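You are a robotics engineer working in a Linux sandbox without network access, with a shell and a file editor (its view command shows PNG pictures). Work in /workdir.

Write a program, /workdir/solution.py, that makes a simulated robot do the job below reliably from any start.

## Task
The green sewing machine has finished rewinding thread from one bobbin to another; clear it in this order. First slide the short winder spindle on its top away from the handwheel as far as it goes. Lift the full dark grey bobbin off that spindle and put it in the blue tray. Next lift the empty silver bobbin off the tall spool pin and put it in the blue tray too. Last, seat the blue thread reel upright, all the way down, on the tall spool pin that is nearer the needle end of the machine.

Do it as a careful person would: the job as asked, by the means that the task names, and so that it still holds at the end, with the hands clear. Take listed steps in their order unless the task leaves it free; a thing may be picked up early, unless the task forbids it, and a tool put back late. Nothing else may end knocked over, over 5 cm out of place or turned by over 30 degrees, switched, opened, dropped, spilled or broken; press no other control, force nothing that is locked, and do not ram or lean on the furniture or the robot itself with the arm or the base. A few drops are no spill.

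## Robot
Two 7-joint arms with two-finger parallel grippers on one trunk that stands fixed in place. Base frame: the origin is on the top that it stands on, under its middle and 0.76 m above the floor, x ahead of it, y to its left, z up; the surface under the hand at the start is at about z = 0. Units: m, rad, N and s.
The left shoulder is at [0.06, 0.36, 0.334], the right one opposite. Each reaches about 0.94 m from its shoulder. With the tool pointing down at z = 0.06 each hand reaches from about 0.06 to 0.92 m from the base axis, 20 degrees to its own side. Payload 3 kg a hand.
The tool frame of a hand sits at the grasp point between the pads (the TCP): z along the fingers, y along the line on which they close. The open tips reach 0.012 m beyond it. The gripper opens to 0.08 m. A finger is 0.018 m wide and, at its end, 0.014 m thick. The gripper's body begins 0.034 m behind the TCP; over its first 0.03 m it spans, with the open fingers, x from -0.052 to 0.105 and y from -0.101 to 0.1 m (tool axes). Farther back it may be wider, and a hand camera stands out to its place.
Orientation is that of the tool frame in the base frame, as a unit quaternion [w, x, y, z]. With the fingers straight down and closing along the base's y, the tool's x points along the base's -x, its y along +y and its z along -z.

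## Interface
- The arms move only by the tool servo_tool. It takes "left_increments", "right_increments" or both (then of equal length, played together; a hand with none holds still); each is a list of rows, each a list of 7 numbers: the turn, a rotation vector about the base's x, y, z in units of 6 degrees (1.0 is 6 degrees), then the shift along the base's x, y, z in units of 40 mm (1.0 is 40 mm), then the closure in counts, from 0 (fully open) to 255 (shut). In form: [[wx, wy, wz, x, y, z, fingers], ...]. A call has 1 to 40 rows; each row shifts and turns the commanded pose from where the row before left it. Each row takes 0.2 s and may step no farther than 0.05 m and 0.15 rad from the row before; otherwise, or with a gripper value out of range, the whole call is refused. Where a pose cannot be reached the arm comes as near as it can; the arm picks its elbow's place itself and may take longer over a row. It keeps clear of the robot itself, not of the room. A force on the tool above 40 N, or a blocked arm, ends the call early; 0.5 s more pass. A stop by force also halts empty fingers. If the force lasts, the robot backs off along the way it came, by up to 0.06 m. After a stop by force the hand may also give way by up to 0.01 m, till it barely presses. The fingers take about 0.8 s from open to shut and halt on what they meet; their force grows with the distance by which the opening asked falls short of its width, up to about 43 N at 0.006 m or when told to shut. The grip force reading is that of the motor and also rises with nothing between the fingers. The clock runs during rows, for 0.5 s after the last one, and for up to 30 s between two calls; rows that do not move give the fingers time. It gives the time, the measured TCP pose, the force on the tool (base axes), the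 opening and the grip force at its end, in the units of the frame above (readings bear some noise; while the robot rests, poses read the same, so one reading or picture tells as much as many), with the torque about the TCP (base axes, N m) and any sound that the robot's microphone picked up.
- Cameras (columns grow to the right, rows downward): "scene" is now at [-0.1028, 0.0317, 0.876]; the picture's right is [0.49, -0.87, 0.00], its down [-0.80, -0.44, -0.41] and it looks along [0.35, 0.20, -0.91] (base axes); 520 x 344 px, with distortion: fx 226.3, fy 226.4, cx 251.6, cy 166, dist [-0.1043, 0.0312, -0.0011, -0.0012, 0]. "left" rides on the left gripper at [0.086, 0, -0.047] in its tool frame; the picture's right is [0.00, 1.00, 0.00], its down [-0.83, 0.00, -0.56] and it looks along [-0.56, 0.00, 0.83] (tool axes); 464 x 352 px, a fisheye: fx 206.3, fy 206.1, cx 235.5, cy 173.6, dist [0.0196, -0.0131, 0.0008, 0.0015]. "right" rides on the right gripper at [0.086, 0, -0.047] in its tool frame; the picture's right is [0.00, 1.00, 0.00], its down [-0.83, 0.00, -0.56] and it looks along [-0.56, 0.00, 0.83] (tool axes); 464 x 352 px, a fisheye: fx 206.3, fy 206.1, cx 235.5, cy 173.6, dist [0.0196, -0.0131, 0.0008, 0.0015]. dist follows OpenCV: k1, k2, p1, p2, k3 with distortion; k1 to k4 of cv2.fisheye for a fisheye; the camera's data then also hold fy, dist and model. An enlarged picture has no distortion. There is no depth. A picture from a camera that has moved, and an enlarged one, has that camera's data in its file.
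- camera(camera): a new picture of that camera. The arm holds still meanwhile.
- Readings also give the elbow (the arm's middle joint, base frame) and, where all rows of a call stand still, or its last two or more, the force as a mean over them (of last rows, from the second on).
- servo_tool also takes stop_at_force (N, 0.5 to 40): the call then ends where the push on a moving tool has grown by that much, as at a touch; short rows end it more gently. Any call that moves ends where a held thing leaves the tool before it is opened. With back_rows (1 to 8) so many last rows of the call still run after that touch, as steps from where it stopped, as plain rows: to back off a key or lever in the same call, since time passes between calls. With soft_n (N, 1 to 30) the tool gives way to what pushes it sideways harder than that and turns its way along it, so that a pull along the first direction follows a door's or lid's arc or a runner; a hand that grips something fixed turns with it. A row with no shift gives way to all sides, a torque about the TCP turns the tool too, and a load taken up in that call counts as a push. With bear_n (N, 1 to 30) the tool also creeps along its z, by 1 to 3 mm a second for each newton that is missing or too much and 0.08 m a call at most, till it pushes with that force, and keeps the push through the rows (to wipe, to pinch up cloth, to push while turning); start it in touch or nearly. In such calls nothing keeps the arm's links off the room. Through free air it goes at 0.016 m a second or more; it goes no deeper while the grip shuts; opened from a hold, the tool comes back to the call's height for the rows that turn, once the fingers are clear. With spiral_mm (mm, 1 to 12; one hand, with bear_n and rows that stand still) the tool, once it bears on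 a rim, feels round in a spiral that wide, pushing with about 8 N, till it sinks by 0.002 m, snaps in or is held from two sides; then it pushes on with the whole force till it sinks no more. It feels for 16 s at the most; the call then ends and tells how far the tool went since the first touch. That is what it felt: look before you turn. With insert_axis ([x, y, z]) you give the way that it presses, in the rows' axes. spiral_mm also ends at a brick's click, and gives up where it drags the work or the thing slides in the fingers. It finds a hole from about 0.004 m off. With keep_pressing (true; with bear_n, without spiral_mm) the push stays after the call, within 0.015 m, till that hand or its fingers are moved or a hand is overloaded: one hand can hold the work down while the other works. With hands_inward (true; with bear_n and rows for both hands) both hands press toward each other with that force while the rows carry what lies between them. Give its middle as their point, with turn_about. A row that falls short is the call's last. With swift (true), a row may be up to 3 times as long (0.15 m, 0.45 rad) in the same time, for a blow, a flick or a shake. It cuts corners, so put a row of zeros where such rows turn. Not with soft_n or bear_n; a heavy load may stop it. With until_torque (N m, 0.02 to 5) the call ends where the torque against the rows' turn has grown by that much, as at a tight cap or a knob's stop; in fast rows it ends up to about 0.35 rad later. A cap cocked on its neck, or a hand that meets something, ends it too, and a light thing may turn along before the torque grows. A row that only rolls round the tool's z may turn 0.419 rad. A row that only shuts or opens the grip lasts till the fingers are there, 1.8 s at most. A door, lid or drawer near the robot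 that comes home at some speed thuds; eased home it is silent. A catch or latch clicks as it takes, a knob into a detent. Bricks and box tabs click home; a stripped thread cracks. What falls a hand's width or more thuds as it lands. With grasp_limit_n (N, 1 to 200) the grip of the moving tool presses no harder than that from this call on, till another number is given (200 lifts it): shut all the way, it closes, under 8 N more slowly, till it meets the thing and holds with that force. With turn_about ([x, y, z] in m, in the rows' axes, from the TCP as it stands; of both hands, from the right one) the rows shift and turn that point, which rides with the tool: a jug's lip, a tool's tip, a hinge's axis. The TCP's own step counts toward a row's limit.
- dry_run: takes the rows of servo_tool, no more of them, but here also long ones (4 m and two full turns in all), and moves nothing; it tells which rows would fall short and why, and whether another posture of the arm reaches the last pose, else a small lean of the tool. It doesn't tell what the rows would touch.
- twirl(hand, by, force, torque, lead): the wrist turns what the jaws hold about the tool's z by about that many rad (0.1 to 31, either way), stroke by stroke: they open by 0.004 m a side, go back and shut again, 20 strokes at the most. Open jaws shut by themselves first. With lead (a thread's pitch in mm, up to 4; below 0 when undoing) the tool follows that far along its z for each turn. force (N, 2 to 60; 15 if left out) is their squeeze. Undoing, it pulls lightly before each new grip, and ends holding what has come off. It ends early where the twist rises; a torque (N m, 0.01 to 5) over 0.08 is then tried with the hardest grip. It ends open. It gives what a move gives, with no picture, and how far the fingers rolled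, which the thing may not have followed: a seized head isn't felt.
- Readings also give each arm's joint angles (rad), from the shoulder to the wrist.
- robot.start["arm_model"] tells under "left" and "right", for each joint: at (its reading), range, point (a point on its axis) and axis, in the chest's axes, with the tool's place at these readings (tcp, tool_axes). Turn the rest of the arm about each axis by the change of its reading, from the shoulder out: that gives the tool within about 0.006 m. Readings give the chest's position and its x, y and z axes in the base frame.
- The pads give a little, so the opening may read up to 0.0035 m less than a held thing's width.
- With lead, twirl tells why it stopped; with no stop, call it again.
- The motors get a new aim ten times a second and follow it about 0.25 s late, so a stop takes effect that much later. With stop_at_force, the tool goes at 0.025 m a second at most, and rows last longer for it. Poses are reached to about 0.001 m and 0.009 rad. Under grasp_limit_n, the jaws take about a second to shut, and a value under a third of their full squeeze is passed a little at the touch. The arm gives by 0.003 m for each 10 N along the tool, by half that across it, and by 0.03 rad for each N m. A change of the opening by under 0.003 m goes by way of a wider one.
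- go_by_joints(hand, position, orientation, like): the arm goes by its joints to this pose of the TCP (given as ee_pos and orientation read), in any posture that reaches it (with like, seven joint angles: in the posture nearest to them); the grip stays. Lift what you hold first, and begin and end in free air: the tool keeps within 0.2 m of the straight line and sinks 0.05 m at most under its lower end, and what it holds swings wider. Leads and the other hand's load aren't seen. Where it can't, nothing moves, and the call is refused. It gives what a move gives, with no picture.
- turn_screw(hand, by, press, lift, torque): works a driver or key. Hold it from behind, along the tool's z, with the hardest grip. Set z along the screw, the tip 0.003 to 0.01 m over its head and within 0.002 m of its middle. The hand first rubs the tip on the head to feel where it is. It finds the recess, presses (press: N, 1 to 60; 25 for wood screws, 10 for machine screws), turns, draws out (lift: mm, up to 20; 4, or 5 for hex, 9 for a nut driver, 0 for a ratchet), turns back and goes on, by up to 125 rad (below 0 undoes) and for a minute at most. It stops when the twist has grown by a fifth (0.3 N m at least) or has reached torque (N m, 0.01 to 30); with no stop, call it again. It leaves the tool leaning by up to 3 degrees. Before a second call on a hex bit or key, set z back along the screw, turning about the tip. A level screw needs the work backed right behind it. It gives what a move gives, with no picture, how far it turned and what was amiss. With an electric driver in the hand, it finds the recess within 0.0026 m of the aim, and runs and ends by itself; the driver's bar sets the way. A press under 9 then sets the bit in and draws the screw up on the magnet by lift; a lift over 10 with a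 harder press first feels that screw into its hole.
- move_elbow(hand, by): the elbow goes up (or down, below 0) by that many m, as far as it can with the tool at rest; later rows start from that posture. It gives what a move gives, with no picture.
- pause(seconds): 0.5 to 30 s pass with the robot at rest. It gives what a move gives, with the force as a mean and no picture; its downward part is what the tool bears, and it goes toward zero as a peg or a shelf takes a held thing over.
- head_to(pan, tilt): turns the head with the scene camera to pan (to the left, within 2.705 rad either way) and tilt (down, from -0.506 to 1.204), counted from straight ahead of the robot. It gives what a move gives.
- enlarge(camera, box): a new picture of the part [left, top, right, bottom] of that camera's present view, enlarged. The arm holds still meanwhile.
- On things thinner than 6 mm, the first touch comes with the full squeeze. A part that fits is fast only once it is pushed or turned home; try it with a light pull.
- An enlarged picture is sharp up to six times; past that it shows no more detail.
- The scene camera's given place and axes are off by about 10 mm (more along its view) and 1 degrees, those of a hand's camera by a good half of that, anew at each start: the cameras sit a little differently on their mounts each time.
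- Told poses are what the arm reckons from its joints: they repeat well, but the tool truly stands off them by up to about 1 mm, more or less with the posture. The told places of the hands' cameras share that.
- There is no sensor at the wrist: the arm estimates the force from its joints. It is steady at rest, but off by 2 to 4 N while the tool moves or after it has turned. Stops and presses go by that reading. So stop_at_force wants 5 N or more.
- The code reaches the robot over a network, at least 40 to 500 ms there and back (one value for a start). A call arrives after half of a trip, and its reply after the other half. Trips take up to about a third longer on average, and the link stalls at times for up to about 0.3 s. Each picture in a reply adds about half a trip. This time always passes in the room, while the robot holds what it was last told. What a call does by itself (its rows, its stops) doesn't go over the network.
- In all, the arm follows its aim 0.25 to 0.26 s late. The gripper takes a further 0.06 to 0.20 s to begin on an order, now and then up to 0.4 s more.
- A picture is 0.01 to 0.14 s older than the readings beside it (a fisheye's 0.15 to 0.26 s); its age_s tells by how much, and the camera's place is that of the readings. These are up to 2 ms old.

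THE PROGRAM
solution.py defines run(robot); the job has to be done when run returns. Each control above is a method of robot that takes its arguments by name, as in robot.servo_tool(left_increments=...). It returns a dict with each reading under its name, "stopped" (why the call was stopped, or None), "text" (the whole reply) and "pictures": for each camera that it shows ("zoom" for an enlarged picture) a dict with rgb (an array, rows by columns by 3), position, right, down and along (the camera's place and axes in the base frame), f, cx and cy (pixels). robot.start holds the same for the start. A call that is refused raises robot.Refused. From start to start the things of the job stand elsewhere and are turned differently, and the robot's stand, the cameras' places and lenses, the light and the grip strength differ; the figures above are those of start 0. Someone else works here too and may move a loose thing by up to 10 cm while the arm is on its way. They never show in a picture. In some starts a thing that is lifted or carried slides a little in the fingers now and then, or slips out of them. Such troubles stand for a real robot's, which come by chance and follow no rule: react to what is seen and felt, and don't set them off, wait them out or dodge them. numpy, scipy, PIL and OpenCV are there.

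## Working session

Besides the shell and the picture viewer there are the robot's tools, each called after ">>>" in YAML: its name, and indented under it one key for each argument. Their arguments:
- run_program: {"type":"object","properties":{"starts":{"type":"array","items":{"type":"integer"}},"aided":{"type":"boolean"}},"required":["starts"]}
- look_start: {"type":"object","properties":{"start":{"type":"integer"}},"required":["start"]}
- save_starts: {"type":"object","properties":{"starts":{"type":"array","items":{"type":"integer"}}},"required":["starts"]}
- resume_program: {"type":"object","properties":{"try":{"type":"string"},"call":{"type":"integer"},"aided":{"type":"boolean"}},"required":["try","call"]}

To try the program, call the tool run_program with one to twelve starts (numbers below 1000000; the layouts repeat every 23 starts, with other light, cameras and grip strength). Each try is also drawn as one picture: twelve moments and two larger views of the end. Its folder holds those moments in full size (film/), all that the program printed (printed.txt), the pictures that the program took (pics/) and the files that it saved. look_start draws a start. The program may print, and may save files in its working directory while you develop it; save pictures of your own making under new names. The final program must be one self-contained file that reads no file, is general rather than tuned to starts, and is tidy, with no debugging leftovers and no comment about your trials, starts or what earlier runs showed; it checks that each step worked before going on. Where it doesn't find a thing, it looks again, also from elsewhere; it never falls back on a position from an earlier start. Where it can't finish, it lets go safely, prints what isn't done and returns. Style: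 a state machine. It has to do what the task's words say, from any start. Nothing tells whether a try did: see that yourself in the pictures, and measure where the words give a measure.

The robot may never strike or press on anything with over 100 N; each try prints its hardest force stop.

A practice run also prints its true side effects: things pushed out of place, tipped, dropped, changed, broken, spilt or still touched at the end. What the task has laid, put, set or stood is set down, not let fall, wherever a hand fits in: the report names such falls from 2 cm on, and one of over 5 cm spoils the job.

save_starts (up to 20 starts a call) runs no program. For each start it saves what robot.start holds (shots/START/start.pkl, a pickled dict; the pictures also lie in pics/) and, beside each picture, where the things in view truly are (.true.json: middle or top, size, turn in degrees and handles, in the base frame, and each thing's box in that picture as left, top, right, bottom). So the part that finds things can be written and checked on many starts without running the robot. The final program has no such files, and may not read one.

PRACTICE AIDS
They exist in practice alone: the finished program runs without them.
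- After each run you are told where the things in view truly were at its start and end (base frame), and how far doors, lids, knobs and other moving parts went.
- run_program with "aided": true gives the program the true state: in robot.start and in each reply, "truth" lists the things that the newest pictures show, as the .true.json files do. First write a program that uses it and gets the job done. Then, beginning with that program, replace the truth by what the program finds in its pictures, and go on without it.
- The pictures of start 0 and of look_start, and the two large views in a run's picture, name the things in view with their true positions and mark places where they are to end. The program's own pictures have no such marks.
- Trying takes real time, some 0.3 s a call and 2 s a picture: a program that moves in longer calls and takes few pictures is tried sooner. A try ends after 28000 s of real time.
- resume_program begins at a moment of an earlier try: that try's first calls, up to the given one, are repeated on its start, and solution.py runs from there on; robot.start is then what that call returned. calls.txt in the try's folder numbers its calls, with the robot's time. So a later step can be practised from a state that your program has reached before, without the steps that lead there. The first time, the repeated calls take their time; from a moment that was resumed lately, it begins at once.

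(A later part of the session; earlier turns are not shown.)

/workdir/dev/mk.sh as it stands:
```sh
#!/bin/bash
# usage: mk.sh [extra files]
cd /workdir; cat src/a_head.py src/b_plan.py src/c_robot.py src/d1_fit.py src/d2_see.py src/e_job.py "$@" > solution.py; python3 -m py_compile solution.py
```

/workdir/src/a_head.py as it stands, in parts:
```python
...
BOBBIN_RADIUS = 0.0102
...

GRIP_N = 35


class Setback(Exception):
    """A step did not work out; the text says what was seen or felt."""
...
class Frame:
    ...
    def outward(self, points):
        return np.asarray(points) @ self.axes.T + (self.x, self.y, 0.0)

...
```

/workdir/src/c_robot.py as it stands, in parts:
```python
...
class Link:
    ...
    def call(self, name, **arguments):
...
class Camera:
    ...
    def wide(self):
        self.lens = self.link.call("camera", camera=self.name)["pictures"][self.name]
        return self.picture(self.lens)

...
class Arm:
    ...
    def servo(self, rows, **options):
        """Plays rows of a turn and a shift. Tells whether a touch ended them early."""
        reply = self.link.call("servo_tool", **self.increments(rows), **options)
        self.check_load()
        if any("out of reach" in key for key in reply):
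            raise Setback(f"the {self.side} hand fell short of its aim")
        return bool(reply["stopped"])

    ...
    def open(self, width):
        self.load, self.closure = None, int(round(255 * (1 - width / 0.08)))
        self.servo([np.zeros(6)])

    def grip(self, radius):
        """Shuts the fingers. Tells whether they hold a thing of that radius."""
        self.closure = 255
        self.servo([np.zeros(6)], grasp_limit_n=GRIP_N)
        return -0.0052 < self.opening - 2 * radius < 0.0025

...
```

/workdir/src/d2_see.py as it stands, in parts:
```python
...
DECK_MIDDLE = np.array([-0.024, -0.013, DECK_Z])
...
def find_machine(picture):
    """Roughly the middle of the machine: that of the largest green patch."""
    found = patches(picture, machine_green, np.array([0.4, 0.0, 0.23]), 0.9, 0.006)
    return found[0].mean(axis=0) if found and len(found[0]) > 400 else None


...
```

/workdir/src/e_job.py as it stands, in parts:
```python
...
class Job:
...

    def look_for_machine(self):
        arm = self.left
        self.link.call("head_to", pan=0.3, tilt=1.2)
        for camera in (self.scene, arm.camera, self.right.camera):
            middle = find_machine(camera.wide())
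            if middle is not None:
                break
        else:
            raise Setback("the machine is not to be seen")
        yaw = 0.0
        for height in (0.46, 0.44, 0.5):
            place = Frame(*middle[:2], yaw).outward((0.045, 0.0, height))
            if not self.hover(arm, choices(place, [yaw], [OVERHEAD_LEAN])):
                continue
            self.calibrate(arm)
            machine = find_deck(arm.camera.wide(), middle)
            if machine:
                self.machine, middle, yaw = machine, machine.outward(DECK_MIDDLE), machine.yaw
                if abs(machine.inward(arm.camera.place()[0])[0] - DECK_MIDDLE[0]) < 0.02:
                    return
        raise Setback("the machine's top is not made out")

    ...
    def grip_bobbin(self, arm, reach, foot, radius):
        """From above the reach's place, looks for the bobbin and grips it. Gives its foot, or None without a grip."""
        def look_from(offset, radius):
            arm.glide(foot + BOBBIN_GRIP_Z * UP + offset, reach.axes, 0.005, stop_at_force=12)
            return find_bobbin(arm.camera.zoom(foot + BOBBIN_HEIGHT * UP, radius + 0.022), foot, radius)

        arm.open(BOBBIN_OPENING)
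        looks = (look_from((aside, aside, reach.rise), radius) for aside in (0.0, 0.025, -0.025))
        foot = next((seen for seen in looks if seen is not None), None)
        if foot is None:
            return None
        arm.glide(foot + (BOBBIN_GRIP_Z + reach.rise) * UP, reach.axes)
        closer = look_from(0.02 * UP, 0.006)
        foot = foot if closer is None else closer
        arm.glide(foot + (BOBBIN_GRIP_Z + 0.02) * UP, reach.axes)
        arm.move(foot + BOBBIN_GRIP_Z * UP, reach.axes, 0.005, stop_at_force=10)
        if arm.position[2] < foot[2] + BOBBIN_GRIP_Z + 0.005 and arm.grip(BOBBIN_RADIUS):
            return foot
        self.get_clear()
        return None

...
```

```bash
cd /workdir && cat src/d1_fit.py src/d2_see.py
```

```text
# ---------------------------------------------------------------- fitting outlines to pictures

# An outline is an array with a row for each of its points: the point, the direction in which the outline runs there,
# the step in tones (see Picture.tones) expected from its right to its left as the camera sees it, and 1 if the point
# should be in view. With a step of zeros any edge will do.
ANY_EDGE = np.zeros(3)
BRIGHTER, GREENER, BLUER = np.eye(3)
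TONE_WEIGHTS = np.array([1.0, 1.5, 1.5], np.float32)
FAINTEST_EDGE = 0.06


def ring(centre, radius, step=ANY_EDGE, count=48, axes=np.eye(3), arc=(0.0, 360.0)):
    """A circle round the third of the axes; seen from that side, its inside is on the left."""
    angles = np.radians(arc[0] + (np.arange(count) + 0.5) / count * (arc[1] - arc[0]))
    across, along = np.c_[np.cos(angles), np.sin(angles)], np.c_[-np.sin(angles), np.cos(angles)]
    return np.c_[centre + radius * across @ axes[:, :2].T, along @ axes[:, :2].T, np.tile([*step, 1], (count, 1))]


def line(start, end, step=ANY_EDGE, count=12):
    span = np.subtract(end, start)
    return np.c_[start + np.outer((np.arange(count) + 0.5) / count, span), np.tile([*unit(span), *step, 1], (count, 1))]


def rectangle(half, z, step):
    """The sides of a level rectangle without its corners; seen from above, its inside is on the left."""
    corners = np.c_[np.array([(-1, -1), (1, -1), (1, 1), (-1, 1)]) * half, np.full(4, z)]
    return np.vstack([line(0.9 * a + 0.1 * b, 0.1 * a + 0.9 * b, step, 22)
                      for a, b in zip(corners, np.roll(corners, -1, axis=0))])


def placed(outline, origin, axes=np.eye(3)):
    return np.c_[outline[:, :3] @ axes.T + origin, outline[:, 3:6] @ axes.T, outline[:, 6:]]


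def sample(image, pixels):
    flat = np.resize(pixels, (-(-pixels.size // 2048), 1024, 2)).astype(np.float32)
    values = cv2.remap(image, flat, None, cv2.INTER_LINEAR, borderMode=cv2.BORDER_REPLICATE)
    return values.reshape(-1, 3)[:pixels.size // 2].reshape(*pixels.shape[:-1], 3)


def traced(picture, outline, shifts=0.0):
    """The pixels of an outline, the normals toward its left, and which of its points are in view."""
    points = outline[:, :3] + shifts
    pixels = picture.pixels(points)
    along = unit(picture.pixels(points + 1e-4 * outline[:, 3:6]) - pixels + 1e-12)
    return pixels, along[..., ::-1] * (1, -1), picture.shows(points) & (outline[:, 9] > 0)


def edge_strength(tones, pixels, normals, steps, gap):
    """How strong an edge of the expected kind runs through each pixel; one that runs across counts against it."""
    def change(way):
        return (sample(tones, pixels + gap * way) - sample(tones, pixels - gap * way)) * TONE_WEIGHTS

    over, along = change(normals), change(normals[..., ::-1] * (1, -1))
    strength = np.where(steps.any(axis=-1), (over * steps).sum(axis=-1), np.linalg.norm(over, axis=-1))
    return np.maximum(strength - 0.7 * np.linalg.norm(along, axis=-1), 0.0)


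def likely_shifts(picture, outline, radius, count=3, plane=np.eye(3)[:2]):
    """Shifts of the outline within a plane, up to `radius`, at which the picture has edges like it; best first."""
    outline = outline[outline[:, 9] > 0]
    outline = outline[::1 + len(outline) // (130 if radius < 0.1 else 36)]
    middle = outline[:, :3].mean(axis=0)
    scale = max(np.linalg.norm(picture.pixels(middle + 0.001 * way) - picture.pixels(middle)) for way in plane) / 0.001
    blur = max(1.0, scale * min(radius / 28, np.ptp(outline[:, :3], axis=0).max() / 16))
    tones = cv2.GaussianBlur(picture.tones, (0, 0), 0.7 * blur)
    ticks = np.arange(-radius, radius, 1.2 * blur / scale)
    shifts = np.stack(np.meshgrid(ticks, ticks), axis=-1) @ plane
    score = np.zeros(shifts.shape[:2], np.float32)
    for row in range(len(ticks)):
        pixels, normals, shown = traced(picture, outline, shifts[row, :, None])
        strength = edge_strength(tones, pixels, normals, outline[:, 6:9], blur)
        score[row] = (shown * strength / (strength + 2 * FAINTEST_EDGE)).mean(axis=-1)
    peaks = score == cv2.dilate(score, np.ones((5, 5)))
    return shifts[peaks][np.argsort(-score[peaks])[:count]]


def edges_near(picture, outline, span):
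    """Which points of the outline have an edge within `span` pixels; where that edge is; and the normals there."""
    pixels, normals, shown = traced(picture, outline)
    offsets = np.arange(-span - 1, span + 1.01, 0.25)
    strength = edge_strength(picture.tones, pixels[:, None] + offsets[:, None] * normals[:, None],
                             np.repeat(normals[:, None], len(offsets), axis=1), outline[:, None, 6:9], 1.2)
    crests = (strength > FAINTEST_EDGE) & (strength >= cv2.dilate(strength, np.ones((1, 7))))
    crests &= (np.abs(offsets) <= span) & shown[:, None]
    appeal = crests * np.sqrt(strength) * np.exp(-0.5 * (offsets / span) ** 2)
    return crests.any(axis=1), pixels + offsets[appeal.argmax(axis=1), None] * normals, normals


def share_seen(picture, outline):
    """The share of the outline in view that has an edge under it. At least half of the outline counts as in view."""
    in_view = max(traced(picture, outline)[2].sum(), outline[:, 9].sum() / 2, 1)
    return edges_near(picture, outline, 1.5)[0].sum() / in_view


def fit(picture, shape, guesses, play, spans=(6, 4, 2.5, 2)):
    """Adjusts the numbers from which `shape` makes an outline, each by about its `play`, till the outline lies on
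    edges of the picture. Gives the numbers that come of the best guess, and the share of the outline seen there."""
    best = np.asarray(guesses[0], float), 0.0
    for guess in guesses:
        numbers = guess = np.asarray(guess, float)
        for span in spans:
            seen, targets, normals = edges_near(picture, shape(numbers), span)

            def misfit(trial):
                gaps = ((picture.pixels(shape(trial)[:, :3]) - targets) * normals).sum(axis=1)[seen]
                return np.r_[np.sign(gaps) * np.sqrt(np.log1p((4 * gaps / span) ** 2)), (trial - guess) / play]

            numbers = least_squares(misfit, numbers, x_scale=np.array(play), max_nfev=12).x
        best = max(best, (numbers, share_seen(picture, shape(numbers))), key=lambda result: result[1])
    return best


def locate(picture, outline, place, radius, rise_play=1e-5, count=3):
    """Finds an outline that keeps its turn, within `radius` of a place. Gives where, and the share seen."""
    guesses = place + likely_shifts(picture, placed(outline, place), radius, count)
    return fit(picture, lambda origin: placed(outline, origin), guesses, (0.003, 0.003, rise_play))


def patches(picture, colour, middle, radius, pitch):
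    """The patches of a colour on the level plane round `middle`, the largest first, as arrays of places."""
    ticks = np.arange(-radius, radius, pitch)
    points = middle + np.stack(np.meshgrid(ticks, ticks), axis=-1) @ np.eye(3)[:2]
    mask = colour(*np.moveaxis(sample(picture.tones, picture.pixels(points)), -1, 0)) & picture.shows(points)
    _, labels, stats, _ = cv2.connectedComponentsWithStats(
        cv2.morphologyEx(mask.astype(np.uint8), cv2.MORPH_OPEN, np.ones((3, 3))))
    return [points[labels == label] for label in 1 + np.argsort(-stats[1:, cv2.CC_STAT_AREA])[:6]]


def bounding_frame(patch):
    """The frame in the middle of the least rectangle round a patch, with its y along the longer side."""
    middle, size, angle = cv2.minAreaRect(patch[:, :2].astype(np.float32))
    return Frame(*middle, (angle + 90 * (size[0] > size[1]) + 90) % 180 - 90)


def fit_frame(picture, outline, frames, radius, size_play=1e-5):
    """Fits a thing that stands level, beginning within `radius` of each of the frames. `outline` gives its outline
    for an eye's place, both in the thing's own frame."""
    def shape(numbers):
        frame = Frame(*numbers[:3])
        return placed(outline(frame.inward(picture.position)), at_height(numbers, 0.0), numbers[3] * frame.axes)

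    starts = [np.array([frame.x, frame.y, frame.yaw, 1.0]) for frame in frames]
    guesses = [start + (*shift, 0.0) for start in starts for shift in likely_shifts(picture, shape(start), radius, 2)]
    numbers, seen = fit(picture, shape, guesses, (0.01, 0.01, 5.0, size_play), (12, 6, 4, 2.5, 2))
    return Frame(*numbers[:3]), seen


# ---------------------------------------------------------------- what the things look like

# Edges of a finger that face the hand's camera: both ends (tool x, distance from the pad's face, tool z; in mm),
# and whether it is brighter on their left.
FINGER_EDGES = [((9, 9.2, 9.3), (9, 9.2, -4.5), 1), ((9, 14.2, 9), (9, 14.2, -4.5), 0),
                ((9, 1, 9.9), (9, 13.5, 9.9), 0), ((9, 0.5, -5.5), (9, 6.5, -5.5), 1),
                ((9, 16.4, -6.3), (9, 23.6, -19.3), 0), ((9, 8.5, -6.8), (9, 16.9, -20.5), 0),
                ((7, 8.1, -5.5), (-7, 8.1, -5.5), 1), ((-8.5, 0.5, -5.5), (-8.5, 6.5, -5.5), 0)]
FELT = ring(np.zeros(3), SEAT_RADIUS, -GREENER, 32)
DECK_MIDDLE = np.array([-0.024, -0.013, DECK_Z])
DECK_EDGES = [((-0.0668, 0.16), (-0.0668, -0.19), 30), ((-0.06, -0.196), (0.012, -0.196), 8),
              ((0.019, -0.19), (0.019, 0.1), 26), ((0.008, 0.17), (-0.06, 0.17), 8)]
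DECK = np.vstack([line((*start, 0.276), (*end, 0.276), GREENER, count) for start, end, count in DECK_EDGES]
                 + [placed(FELT, pin + SEAT_Z * UP) for pin in (WHEEL_PIN, NEEDLE_PIN)])
TRAY_RIM = rectangle(TRAY_HALF, TRAY_RIM_Z - 0.001, unit(GREENER + BLUER))
TRAY_FOOT = rectangle(TRAY_HALF - 0.003, 0.001, unit(GREENER + BLUER))
# The upper flange of a bobbin that lies flat: one of its six windows, and the whole of it.
BOBBIN_WINDOW = placed(np.vstack([ring(np.zeros(3), 0.0084, count=4, arc=(-20, 20)),
                                  ring(np.zeros(3), 0.0053, count=2, arc=(-14, 14)),
                                  line((0.0055, 0.0019, 0), (0.0074, 0.003, 0), count=2),
                                  line((0.0055, -0.0019, 0), (0.0074, -0.003, 0), count=2)]), BOBBIN_HEIGHT * UP)
BOBBIN_FLANGE = np.vstack([ring(BOBBIN_HEIGHT * UP, BOBBIN_RADIUS)]
                          + [placed(BOBBIN_WINDOW, np.zeros(3), Frame(0, 0, yaw).axes) for yaw in range(0, 360, 60)])


def machine_green(bright, green, blue):
    return (green > 0.14) & (blue < -0.06) & (blue > -0.5)


def tray_blue(bright, green, blue):
    return (green > 0.08) & (green + blue > 0.24) & (blue > 0.05)


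def thread_blue(bright, green, blue):
    return (blue > 0.2) & (blue > 0.75 * green) & (green > 0.05)


def mount_error(picture, position, axes, opening):
    """How a hand's camera sits off its told place (see Camera), from the fingers in its picture; None if unclear."""
    edges = [line(*(np.array(ends) / 1000 + (0, opening / 2, 0)) * (1, side, 1), side * step * BRIGHTER)
             for side in (1, -1) for *ends, step in FINGER_EDGES]
    fingers = placed(np.vstack(edges), position - picture.position, axes)

    def shape(error):
        turn = picture.axes.T @ Rotation.from_rotvec(error[:3]).as_matrix() @ picture.axes
        return placed(placed(fingers, -error[3:] @ picture.axes), picture.position, turn)

    starts = [np.r_[0, 0, 0, 0, 0, depth] for depth in np.arange(-0.015, 0.016, 0.006)]
    guesses = [start - np.r_[0, 0, 0, picture.axes @ shift] for start in starts
               for shift in likely_shifts(picture, shape(start), 0.018, 1, picture.axes[:2])]
    error, seen = fit(picture, shape, guesses, (0.002, 0.002, 0.01, 0.005, 0.005, 0.005))
    return error if seen > 0.55 else None


def find_machine(picture):
    """Roughly the middle of the machine: that of the largest green patch."""
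    found = patches(picture, machine_green, np.array([0.4, 0.0, 0.23]), 0.9, 0.006)
    return found[0].mean(axis=0) if found and len(found[0]) > 400 else None


def find_deck(picture, middle):
    """The machine's frame, from a picture taken above it. The spool pins tell its two ends apart."""
    found = patches(picture, machine_green, at_height(middle, DECK_Z), 0.35, 0.003)
    if not found:
        return None
    box = bounding_frame(found[0])
    turned = [Frame(box.x, box.y, yaw) for yaw in (box.yaw, box.yaw + 180)]
    guesses = [Frame(*frame.outward(-DECK_MIDDLE)[:2], frame.yaw) for frame in turned]
    frame, seen = fit_frame(picture, lambda eye: DECK, guesses, 0.04)
    return frame if seen > 0.5 else None


def tray_outline(eye):
    """On each side the rim or the foot, whichever the eye sees farther out."""
    rim_cast = eye + (TRAY_RIM[:, :3] - eye) * (eye[2] / (eye[2] - TRAY_RIM[:, 2:3]))
    outward = np.cross(TRAY_RIM[:, 3:6], UP)
    return np.where(((rim_cast - TRAY_FOOT[:, :3]) * outward).sum(axis=1, keepdims=True) > 0, TRAY_RIM, TRAY_FOOT)


def find_tray(picture, middle, radius, expected=None):
    """The tray's frame. Of a tray that is where it was expected, less has to be in view."""
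    if expected:
        frame, seen = fit_frame(picture, tray_outline, [expected], 0.012, 0.01)
        if seen > 0.4:
            return frame
    for patch in patches(picture, tray_blue, at_height(middle, TRAY_RIM_Z), radius, 0.002)[:3]:
        box = bounding_frame(patch)
        frame, seen = fit_frame(picture, tray_outline, [box, Frame(box.x, box.y, box.yaw % 180 - 90)], 0.04, 0.015)
        if seen > 0.6:
            return frame
    return None


def tray_contents(picture, tray):
    """Places in the tray's frame, 1 mm apart, at which something covers its blue floor."""
    ticks = [np.arange(0.003 - half, half - 0.002, 0.001) for half in TRAY_FLOOR_HALF]
    places = np.stack([*np.meshgrid(*ticks), np.full((len(ticks[1]), len(ticks[0])), 0.012)], axis=-1)
    blueness = sample(picture.tones, picture.pixels(tray.outward(places)))[..., 1:].sum(axis=-1)
    covered = (blueness < 0.5 * np.percentile(blueness, 60)).astype(np.uint8)
    for operation in (cv2.MORPH_CLOSE, cv2.MORPH_OPEN):
        covered = cv2.morphologyEx(covered, operation, np.ones((5, 5)))
    return places[covered > 0][:, :2]


def bobbin_candidates(picture, foot, radius):
    """Places within `radius` of a place, and on its level, at which something round and grey may be a bobbin."""
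    rim = ring(foot + BOBBIN_HEIGHT * UP, BOBBIN_RADIUS, unit(BLUER - GREENER), 24)
    return foot + likely_shifts(picture, rim, radius, 20)


def find_bobbin(picture, foot, radius):
    """The foot of what looks most like a bobbin lying flat within `radius` of a place."""
    def shape(numbers):
        return placed(BOBBIN_FLANGE, at_height(numbers, foot[2]), Frame(*numbers).axes)

    guesses = [np.r_[(foot + shift)[:2], yaw] for yaw in range(0, 60, 15)
               for shift in likely_shifts(picture, shape(np.r_[foot[:2], yaw]), radius, 2)]
    numbers, seen = fit(picture, shape, guesses, (0.002, 0.002, 8.0), (4, 2.5, 2))
    return at_height(numbers, foot[2]) if seen > 0.38 else None


def shows_windows(picture, foot):
    """Tells a bobbin from other round things: the tones round its flange rise and fall six times."""
    circles = [ring(foot + BOBBIN_HEIGHT * UP, radius, count=72)[:, :3] for radius in (0.006, 0.0068, 0.0076)]
    tones = sample(picture.tones, picture.pixels(circles)).mean(axis=0) * TONE_WEIGHTS
    power = (np.abs(np.fft.rfft(tones, axis=0)) ** 2).sum(axis=1)
    return power[6] > 0.45 * power[3:].sum()


def find_felt(picture, place):
    """The middle of the felt disc round a spool pin that stands near the given place."""
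    middle, seen = locate(picture, FELT, at_height(place, SEAT_Z), 0.012)
    return middle if seen > 0.55 else None


def tilted(tilt):
    return Rotation.from_rotvec([*tilt, 0.0]).apply(UP)


def reel_outline(top, axis, eye):
    """A reel as it is seen from the side of its top. Its first 72 points are those of the top flange and the hole."""
    view = eye - top
    aside = view - (view @ axis) * axis + 1e-9
    axes = np.c_[unit(aside), np.cross(axis, unit(aside)), axis]
    foot = top - REEL_HEIGHT * axis
    near = [ring(top, REEL_RADIUS, count=24, axes=axes, arc=(90, 270)),
            ring(top - REEL_FLANGE * axis, REEL_RADIUS, count=24, axes=axes, arc=(-90, 90)),
            ring(top, REEL_HOLE_RADIUS, -BRIGHTER, 24, axes)]
    far = np.vstack([ring(foot, REEL_RADIUS, count=20, axes=axes, arc=(-80, 80)),
                     ring(foot + REEL_FLANGE * axis, REEL_THREAD_RADIUS, -BRIGHTER, 20, axes, (-70, 70))])
    toward = eye - far[:, :3]
    crossing = far[:, :3] + toward * ((top - REEL_FLANGE * axis - far[:, :3]) @ axis / (toward @ axis))[:, None]
    far[:, 9] = np.linalg.norm(crossing - top + REEL_FLANGE * axis, axis=1) > REEL_RADIUS + 0.0005
    return np.vstack([*near, far])


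def lying_reel_outline(middle, yaw, eye):
    """A reel that lies along the given direction: both sides of its thread, and where that ends in view, which is at
    a flange's rim or at its inner face."""
    axis = Frame(0, 0, yaw).axes[:, 0]
    along, half = (eye - middle) @ axis, REEL_HEIGHT / 2 - REEL_FLANGE
    toward = unit(eye - middle - along * axis)
    axes = np.c_[toward, np.cross(axis, toward), axis]
    end, side = half * axis, REEL_THREAD_RADIUS * axes[:, 1]
    return np.vstack([part for sign in (1, -1) for part in (
        line(middle + sign * (side + 0.75 * end), middle + sign * (side - 0.75 * end), -BLUER, 16),
        ring(middle + sign * end, REEL_RADIUS if sign * along > half else REEL_THREAD_RADIUS, sign * BRIGHTER, 16,
             axes, (-60, 60)))])


def reel_candidates(picture, middle, radius):
    """Places within `radius` at which the reel may be: round white tops, and patches of its thread's blue."""
    top = np.vstack([ring(at_height(middle, REEL_HEIGHT), REEL_RADIUS, BLUER, 24),
                     ring(at_height(middle, REEL_HEIGHT), REEL_HOLE_RADIUS, -BRIGHTER, 8)])
    tops = list(at_height(middle, REEL_HEIGHT / 2) + likely_shifts(picture, top, radius, 4))
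    threads = patches(picture, thread_blue, at_height(middle, REEL_RADIUS), radius, 0.002)
    blues = [patch.mean(axis=0) for patch in threads if 40 < len(patch) < 700]
    return tops[:1] + blues[:3] + tops[1:]


def find_reel(picture, middle, radius, expect_lying=False):
    """The reel, standing or lying within `radius` of a place. Of one that is expected to lie, less has to fit."""
    def standing(place):
        return reel_outline(at_height(place, REEL_HEIGHT), UP, picture.position)

    def lying(numbers):
        return lying_reel_outline(numbers[:3], numbers[3], picture.position)

    guesses = (middle + likely_shifts(picture, standing(middle)[:72], radius))[:, :2]
    place, seen = fit(picture, standing, guesses, (0.003, 0.003))
    stands = share_seen(picture, standing(place)[:48]) > 0.6 and share_seen(picture, standing(place)[48:72]) > 0.5
    if not stands or seen < 0.65:
        for patch in patches(picture, thread_blue, at_height(middle, REEL_LYING_Z), radius + 0.03, 0.001)[:2]:
            box = bounding_frame(patch)
            guess = np.r_[box.x, box.y, REEL_LYING_Z, box.yaw + 90]
            guesses = [guess + (*shift, 0.0) for shift in likely_shifts(picture, lying(guess), 0.02)]
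            numbers, seen = fit(picture, lying, guesses, (0.005, 0.005, 0.001, 10.0), (12, 6, 4, 2.5))
            if seen > (0.5 if expect_lying else 0.7):
                return Reel(numbers[:3], Frame(0, 0, numbers[3]).axes[:, 0])
    return Reel(at_height(place, REEL_HEIGHT / 2), UP) if stands else None


def find_held_reel(picture, top):
    """A reel that is about upright, with its top at the given place or slid down from it."""
    def shape(numbers):
        return reel_outline(numbers[:3], tilted(numbers[3:]), picture.position)

    def end(top):
        return shape(np.r_[top, 0, 0])[:72]

    starts = top + np.outer(np.arange(-0.036, 0.005, 0.004), UP)
    top, seen = fit(picture, end, [start + likely_shifts(picture, end(start), 0.012, 1)[0] for start in starts],
                    [0.004] * 3)
    if seen < 0.5:
        return None
    guesses = [np.r_[top, 0, 0]] + [np.r_[top, tilt * picture.axes[0, :2]] for tilt in np.arange(-0.3, 0.31, 0.04)]
    guesses.sort(key=lambda guess: -edges_near(picture, shape(guess)[72:], 4)[0].sum())
    numbers, seen = fit(picture, shape, guesses[:3], (0.002, 0.002, 0.002, 0.04, 0.04))
    axis = tilted(numbers[3:])
    return Reel(numbers[:3] - REEL_HEIGHT / 2 * axis, axis) if seen > 0.6 else None


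def reel_height_on_pin(picture, pin):
    """How far above its seat a reel is on the spool pin with this foot; None if no reel is seen on it."""
    rim = ring(np.zeros(3), REEL_RADIUS)
    fits = [locate(picture, rim, at_height(pin, SEAT_Z + REEL_HEIGHT + rise), 0.006, 0.01, 2)
            for rise in (0.0, 0.012, 0.024, 0.036, 0.048)]
    top, seen = max((result for result in fits if np.linalg.norm((result[0] - pin)[:2]) < 0.006),
                    key=lambda result: result[1], default=(None, 0.0))
    return top[2] - SEAT_Z - REEL_HEIGHT if seen > 0.7 else None
```

```bash
cd /workdir && cp -r src dev/src_v7pre && python3 - <<'EOF'
import re
def sub(path, old, new):
    s = open(path).read()
    assert s.count(old) == 1, (path, old, s.count(old))
    open(path, "w").write(s.replace(old, new))

sub("src/a_head.py", "GRIP_N = 35\n", "FIRM_GRIP_N = 35\nLIGHT_GRIP_N = 12\n")
sub("src/c_robot.py", '''    def grip(self, radius):
        """Shuts the fingers. Tells whether they hold a thing of that radius."""
        self.closure = 255
        self.servo([np.zeros(6)], grasp_limit_n=GRIP_N)
''', '''    def grip(self, radius, force=FIRM_GRIP_N):
        """Shuts the fingers. Tells whether they hold a thing of that radius."""
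        self.closure = 255
        self.servo([np.zeros(6)], grasp_limit_n=force)
''')
sub("src/e_job.py", '''    def look_for_machine(self):
        arm = self.left
        self.link.call("head_to", pan=0.3, tilt=1.2)
        for camera in (self.scene, arm.camera, self.right.camera):
            middle = find_machine(camera.wide())
            if middle is not None:
                break
        else:
            raise Setback("the machine is not to be seen")
        yaw = 0.0
        for height''', '''    def spot_machine(self):
        self.link.call("head_to", pan=0.3, tilt=1.2)
        for camera in (self.scene, self.left.camera, self.right.camera):
            middle = find_machine(camera.wide())
            if middle is not None:
                return middle
        raise Setback("the machine is not to be seen")

    def look_for_machine(self):
        """Finds the machine exactly, with the left hand's camera above its top."""
        arm, known = self.left, self.machine
        middle, yaw = (known.outward(DECK_MIDDLE), known.yaw) if known else (self.spot_machine(), 0.0)
        for height''')
sub("src/e_job.py", "and arm.grip(BOBBIN_RADIUS):", "and arm.grip(BOBBIN_RADIUS, LIGHT_GRIP_N):")
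EOF
cat dev/aid.py; cat dev/lg.py; cat dev/creep2.py
```

```text
# ---- development aids
import pickle, builtins, sys, time
_logf = open("log.txt", "w")
_print = builtins.print
def log(*a):
    _print(*a, file=_logf, flush=True)
def print(*a):
    log("##", *a)
    if not str(a[0]).startswith("done"): _print(*a)
np.set_printoptions(precision=4, suppress=True, linewidth=200)
TRUTH, LOG, KNOWN, NCALL = {}, [], set(), [0]
def _learn(reply):
    t = reply.get("truth")
    if t:
        things = t if isinstance(t, list) else t.get("things", [])
        for th in things:
            if th["name"] == "thread reel" and th["centre"][0] > .45 and th["centre"][1] > .5: continue
            if th["name"] == "bobbin" and not TRUTH.get("bobbin") is None and th is not [t for t in things if t["name"] == "bobbin"][0]:
                TRUTH["red bobbin"] = th; continue
            TRUTH[th["name"]] = th
_call = Link.call
def _call2(self, name, **a):
    NCALL[0] += 1
    try:
        r = _call(self, name, **a)
    except Setback as e:
        log("    REFUSED", str(e)[:200], np.round(a.get("like", 0), 2))
        raise
    _learn(r)
    extra = {k: v for k, v in r.items() if k not in KNOWN and not any(w in k for w in ("mean force", "joints allow", "times; it", "taken", "stopped in row", "every row"))}
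    stop = r.get("stopped")
    s = "right" if "right_increments" in a or a.get("hand") == "right" else "left"
    if stop or (extra and name != "dry_run"):
        log("   ", name, "t", r.get("t"), "at", r.get(s + "_ee_pos"), "F", r.get(s + "_ft_force"), "w", r.get(s + "_gripper_width"), "stopped", stop and ("touch" if "as much as was asked" in stop else stop[:160]), str(extra)[:200])
    if name == "go_by_joints":
        d = np.array(r[a["hand"] + "_joint angles"]) - a["like"]
        if np.abs(d).max() > 0.3: log("    joints off", np.round(a["like"], 2), np.round(d, 2))
    return r
Link.call = _call2
def _save(cls):
    inner = cls.picture
    def picture(self, data):
        p = inner(self, data)
        if cls is Camera and isinstance(self, HandCamera): return p
        f = sys._getframe(1)
        while f.f_code.co_name in ("wide", "zoom", "close_up", "picture", "<genexpr>"): f = f.f_back
        d = dict(data); d["rgb"] = cv2.imencode(".png", np.asarray(d["rgb"], np.uint8))[1]
        LOG.append(1); p.number = len(LOG)
        pickle.dump(dict(tag=f.f_code.co_name, data=d, readings={k: v for k, v in self.link.readings.items() if k != "pictures"}, truth=dict(TRUTH),
                         error=self.error.copy(), cast=self.cast, hand=p.hand), open(f"p{len(LOG):03d}_{f.f_code.co_name}.pkl", "wb"))
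        return p
    cls.picture = picture
_save(Camera); _save(HandCamera)
_SEEN = []
_fit = fit
def fit(*a, **k):
    r = _fit(*a, **k); _SEEN.append(round(float(r[1]), 2)); return r
def _short(r):
    if isinstance(r, Frame): return f"({r.x:.4f} {r.y:.4f} {r.yaw:.1f})"
    if isinstance(r, Reel): return f"{r.middle} {np.round(r.axis, 3)}"
    if isinstance(r, np.ndarray) and r.ndim == 2: return f"{len(r)} points"
    return r
def _watch(name):
    inner = globals()[name]
    def f(picture, *a, **k):
        _SEEN.clear(); t = time.process_time(); r = inner(picture, *a, **k)
        log(f"    p{getattr(picture, 'number', 0)} {name} ->", _short(r), _SEEN, f"{time.process_time() - t:.1f}s"); return r
    globals()[name] = f
for _n in [n for n in globals() if n.startswith("find_")] + ["mount_error", "shows_windows", "tray_contents", "reel_height_on_pin"]: _watch(_n)
def _trace(name):
    inner = getattr(Job, name)
    def f(self, *a, **k):
        r = self.link.readings
        if name == "approach":
            res = inner(self, *a, **k)
            log(f"  [{r['t']}] approach {a[0].side}", res and f"{res.place} yaw {res.yaw:.0f} lean {res.lean} room {res.room:.3f} {np.round(res.entry, 2)}")
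            return res
        log(f"[{r['t']}] call {NCALL[0]} {name} w{r['left_gripper_width']}/{r['right_gripper_width']}")
        return inner(self, *a, **k)
    f.__name__ = name
    setattr(Job, name, f)
for _n in "approach survey regroup slide_winder take_bobbin search_bobbin retrieve_bobbin lift_bobbin stow_bobbin take_reel move_reel seat_reel press_reel_home withdraw give_up".split():
    if hasattr(Job, _n): _trace(_n)
_init = Link.__init__
def _init2(self, robot):
    pics = dict(robot.start.get("pictures", {}))
    last = {}
    for c in ("scene", "left", "right"):
        if c not in pics:
            r = robot.camera(camera=c); pics[c] = r["pictures"][c]; _learn(r)
    if "left_ee_pos" not in robot.start:
        last = robot.pause(seconds=0.5)
    _init(self, robot); self.readings.update(last); self.readings["pictures"] = pics
    KNOWN.update(self.readings.keys()); KNOWN.update(["truth", "stopped", "text", "pictures"]); _learn(robot.start)
Link.__init__ = _init2
_gtp = Job.go_to_posture
def _gtp2(self, arm, goal):
    ok = _gtp(self, arm, goal)
    if not ok: log("    NO PATH", arm.side, np.round(arm.joints, 2), np.round(goal, 2))
    return ok
Job.go_to_posture = _gtp2
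_cs = Arm.can_shift
def _cs2(self, way):
    ok = _cs(self, way)
    if not ok: log("    CANT SHIFT", self.side, self.position, way, np.round(self.joints, 2), self.link.readings["text"][:300].replace("\n", " "))
    return ok
Arm.can_shift = _cs2
"""compact log summary: lg.py RUNGLOB"""
import sys, glob, re
for d in sorted(glob.glob(f"/workdir/runs/{sys.argv[1]}")):
    try: L = open(d + "/log.txt").read().splitlines()
    except FileNotFoundError: continue
    states, notes, low = [], [], {}
    for l in L:
        m = re.match(r"\[([\d.]+)\] call (\d+) (\w+)", l)
        if m:
            if m[3] not in ("lift_bobbin",): states.append(f"{m[3].split('_')[0]}@{float(m[1]):.0f}/{m[2]}")
            continue
        if l.startswith("##"):
            if not l.startswith("## done"): notes.append(l)
            continue
        m = re.match(r"\s+p(\d+) (\w+) -> (.*) (\[[^\[]*\]) ([\d.]+)s", l)
        if m:
            seen = eval(m[4])
            if m[3].startswith("None"): notes.append(f"p{m[1]} {m[2]} None {seen}")
            elif seen: low[m[2]] = min(low.get(m[2], 1), max(seen))
            continue
        if "approach" in l:
            m = re.search(r"room ([-\d.]+)", l)
            if not m or float(m[1]) < 0.008 or "right" in l: notes.append(l.strip()[:100])
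            continue
        if "stopped touch" in l and "heard" not in l: continue
        if "'heard': 'click'" in l: continue
        notes.append(l.strip()[:230])
    print("==", d.split("/")[-1], " ".join(states))
    print("   low:", " ".join(f"{k.replace('find_','')}={v}" for k, v in low.items()))
    for n in notes: print("   ", n)


# ---- how a bobbin creeps in the fingers
def run(robot):
    global GRIP_N
    job = Job(robot); arm = job.left
    job.survey()
    job.to_do = [EMPTY_BOBBIN, REEL]
    GRIP_N = 15
    job.grip_seated_bobbin(EMPTY_BOBBIN); job.lift_bobbin()
    spots = job.free_spots(BOBBIN_GRIP_Z)
    planner = job.planner(arm, finger_balls(0.04, 0.02))
    reach = job.must_approach(arm, planner.reaches(arm.joints, choices(spots, ALL_YAWS, [40]), 0.07))
    arm.set_down(reach, 0.04)
    def truth():
        arm.camera.wide()
        t = TRUTH["empty bobbin"]
        return np.array(t["centre"]), t["yaw"], t["tilt"]
    def rel():
        c, yaw, tilt = truth()
        return (c - arm.position) @ arm.axes * 1000, yaw, tilt
    settings = [(f, off) for f in (35, 12) for off in (0, 22.5)]
    rng = np.random.default_rng(); lean, z = 40, 0.017
    for rep in range(7):
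        for GRIP_N, off in rng.permutation(settings).tolist():
            c, yaw, tilt = truth()
            if 5 < tilt < 175:
                log("TIPPED", c, tilt); return
            axes = attitude(reach.yaw + (yaw + off - reach.yaw + 22.5) % 45 - 22.5, lean)
            arm.glide(at_height(c, z + 0.02), axes)
            arm.glide(at_height(c, z + 0.003), axes)
            arm.move(at_height(c, z), axes, 0.003, stop_at_force=10)
            ok = arm.grip(BOBBIN_RADIUS); w0 = arm.opening
            a = (c - arm.position) @ arm.axes * 1000, yaw, tilt
            arm.shift(0.04 * UP, 0.005, stop_at_force=15)
            rows = [np.r_[0, 0, 0.03, -0.01, 0.008, 0.012]] * 5 + [np.r_[0, 0, -0.03, 0.01, -0.008, -0.012]] * 5
            if arm.opening > 0.01: arm.servo(rows * 4)
            d = rel()
            log(f"CREEP F{GRIP_N} off{off} n{rep} w {w0:.4f} {arm.opening:.4f}", "carry:", np.round(d[0] - a[0]), round(d[1] - a[1]), d[2])
            if arm.opening > 0.01:
                arm.move(at_height(reach.place, z + 0.012), axes)
                arm.shift(-0.015 * UP, 0.002, stop_at_force=6)
            arm.open(0.036)
            arm.shift(0.02 * UP)
```

```bash
cd /workdir && dev/mk.sh dev/aid.py
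```

```text
(no output)
```

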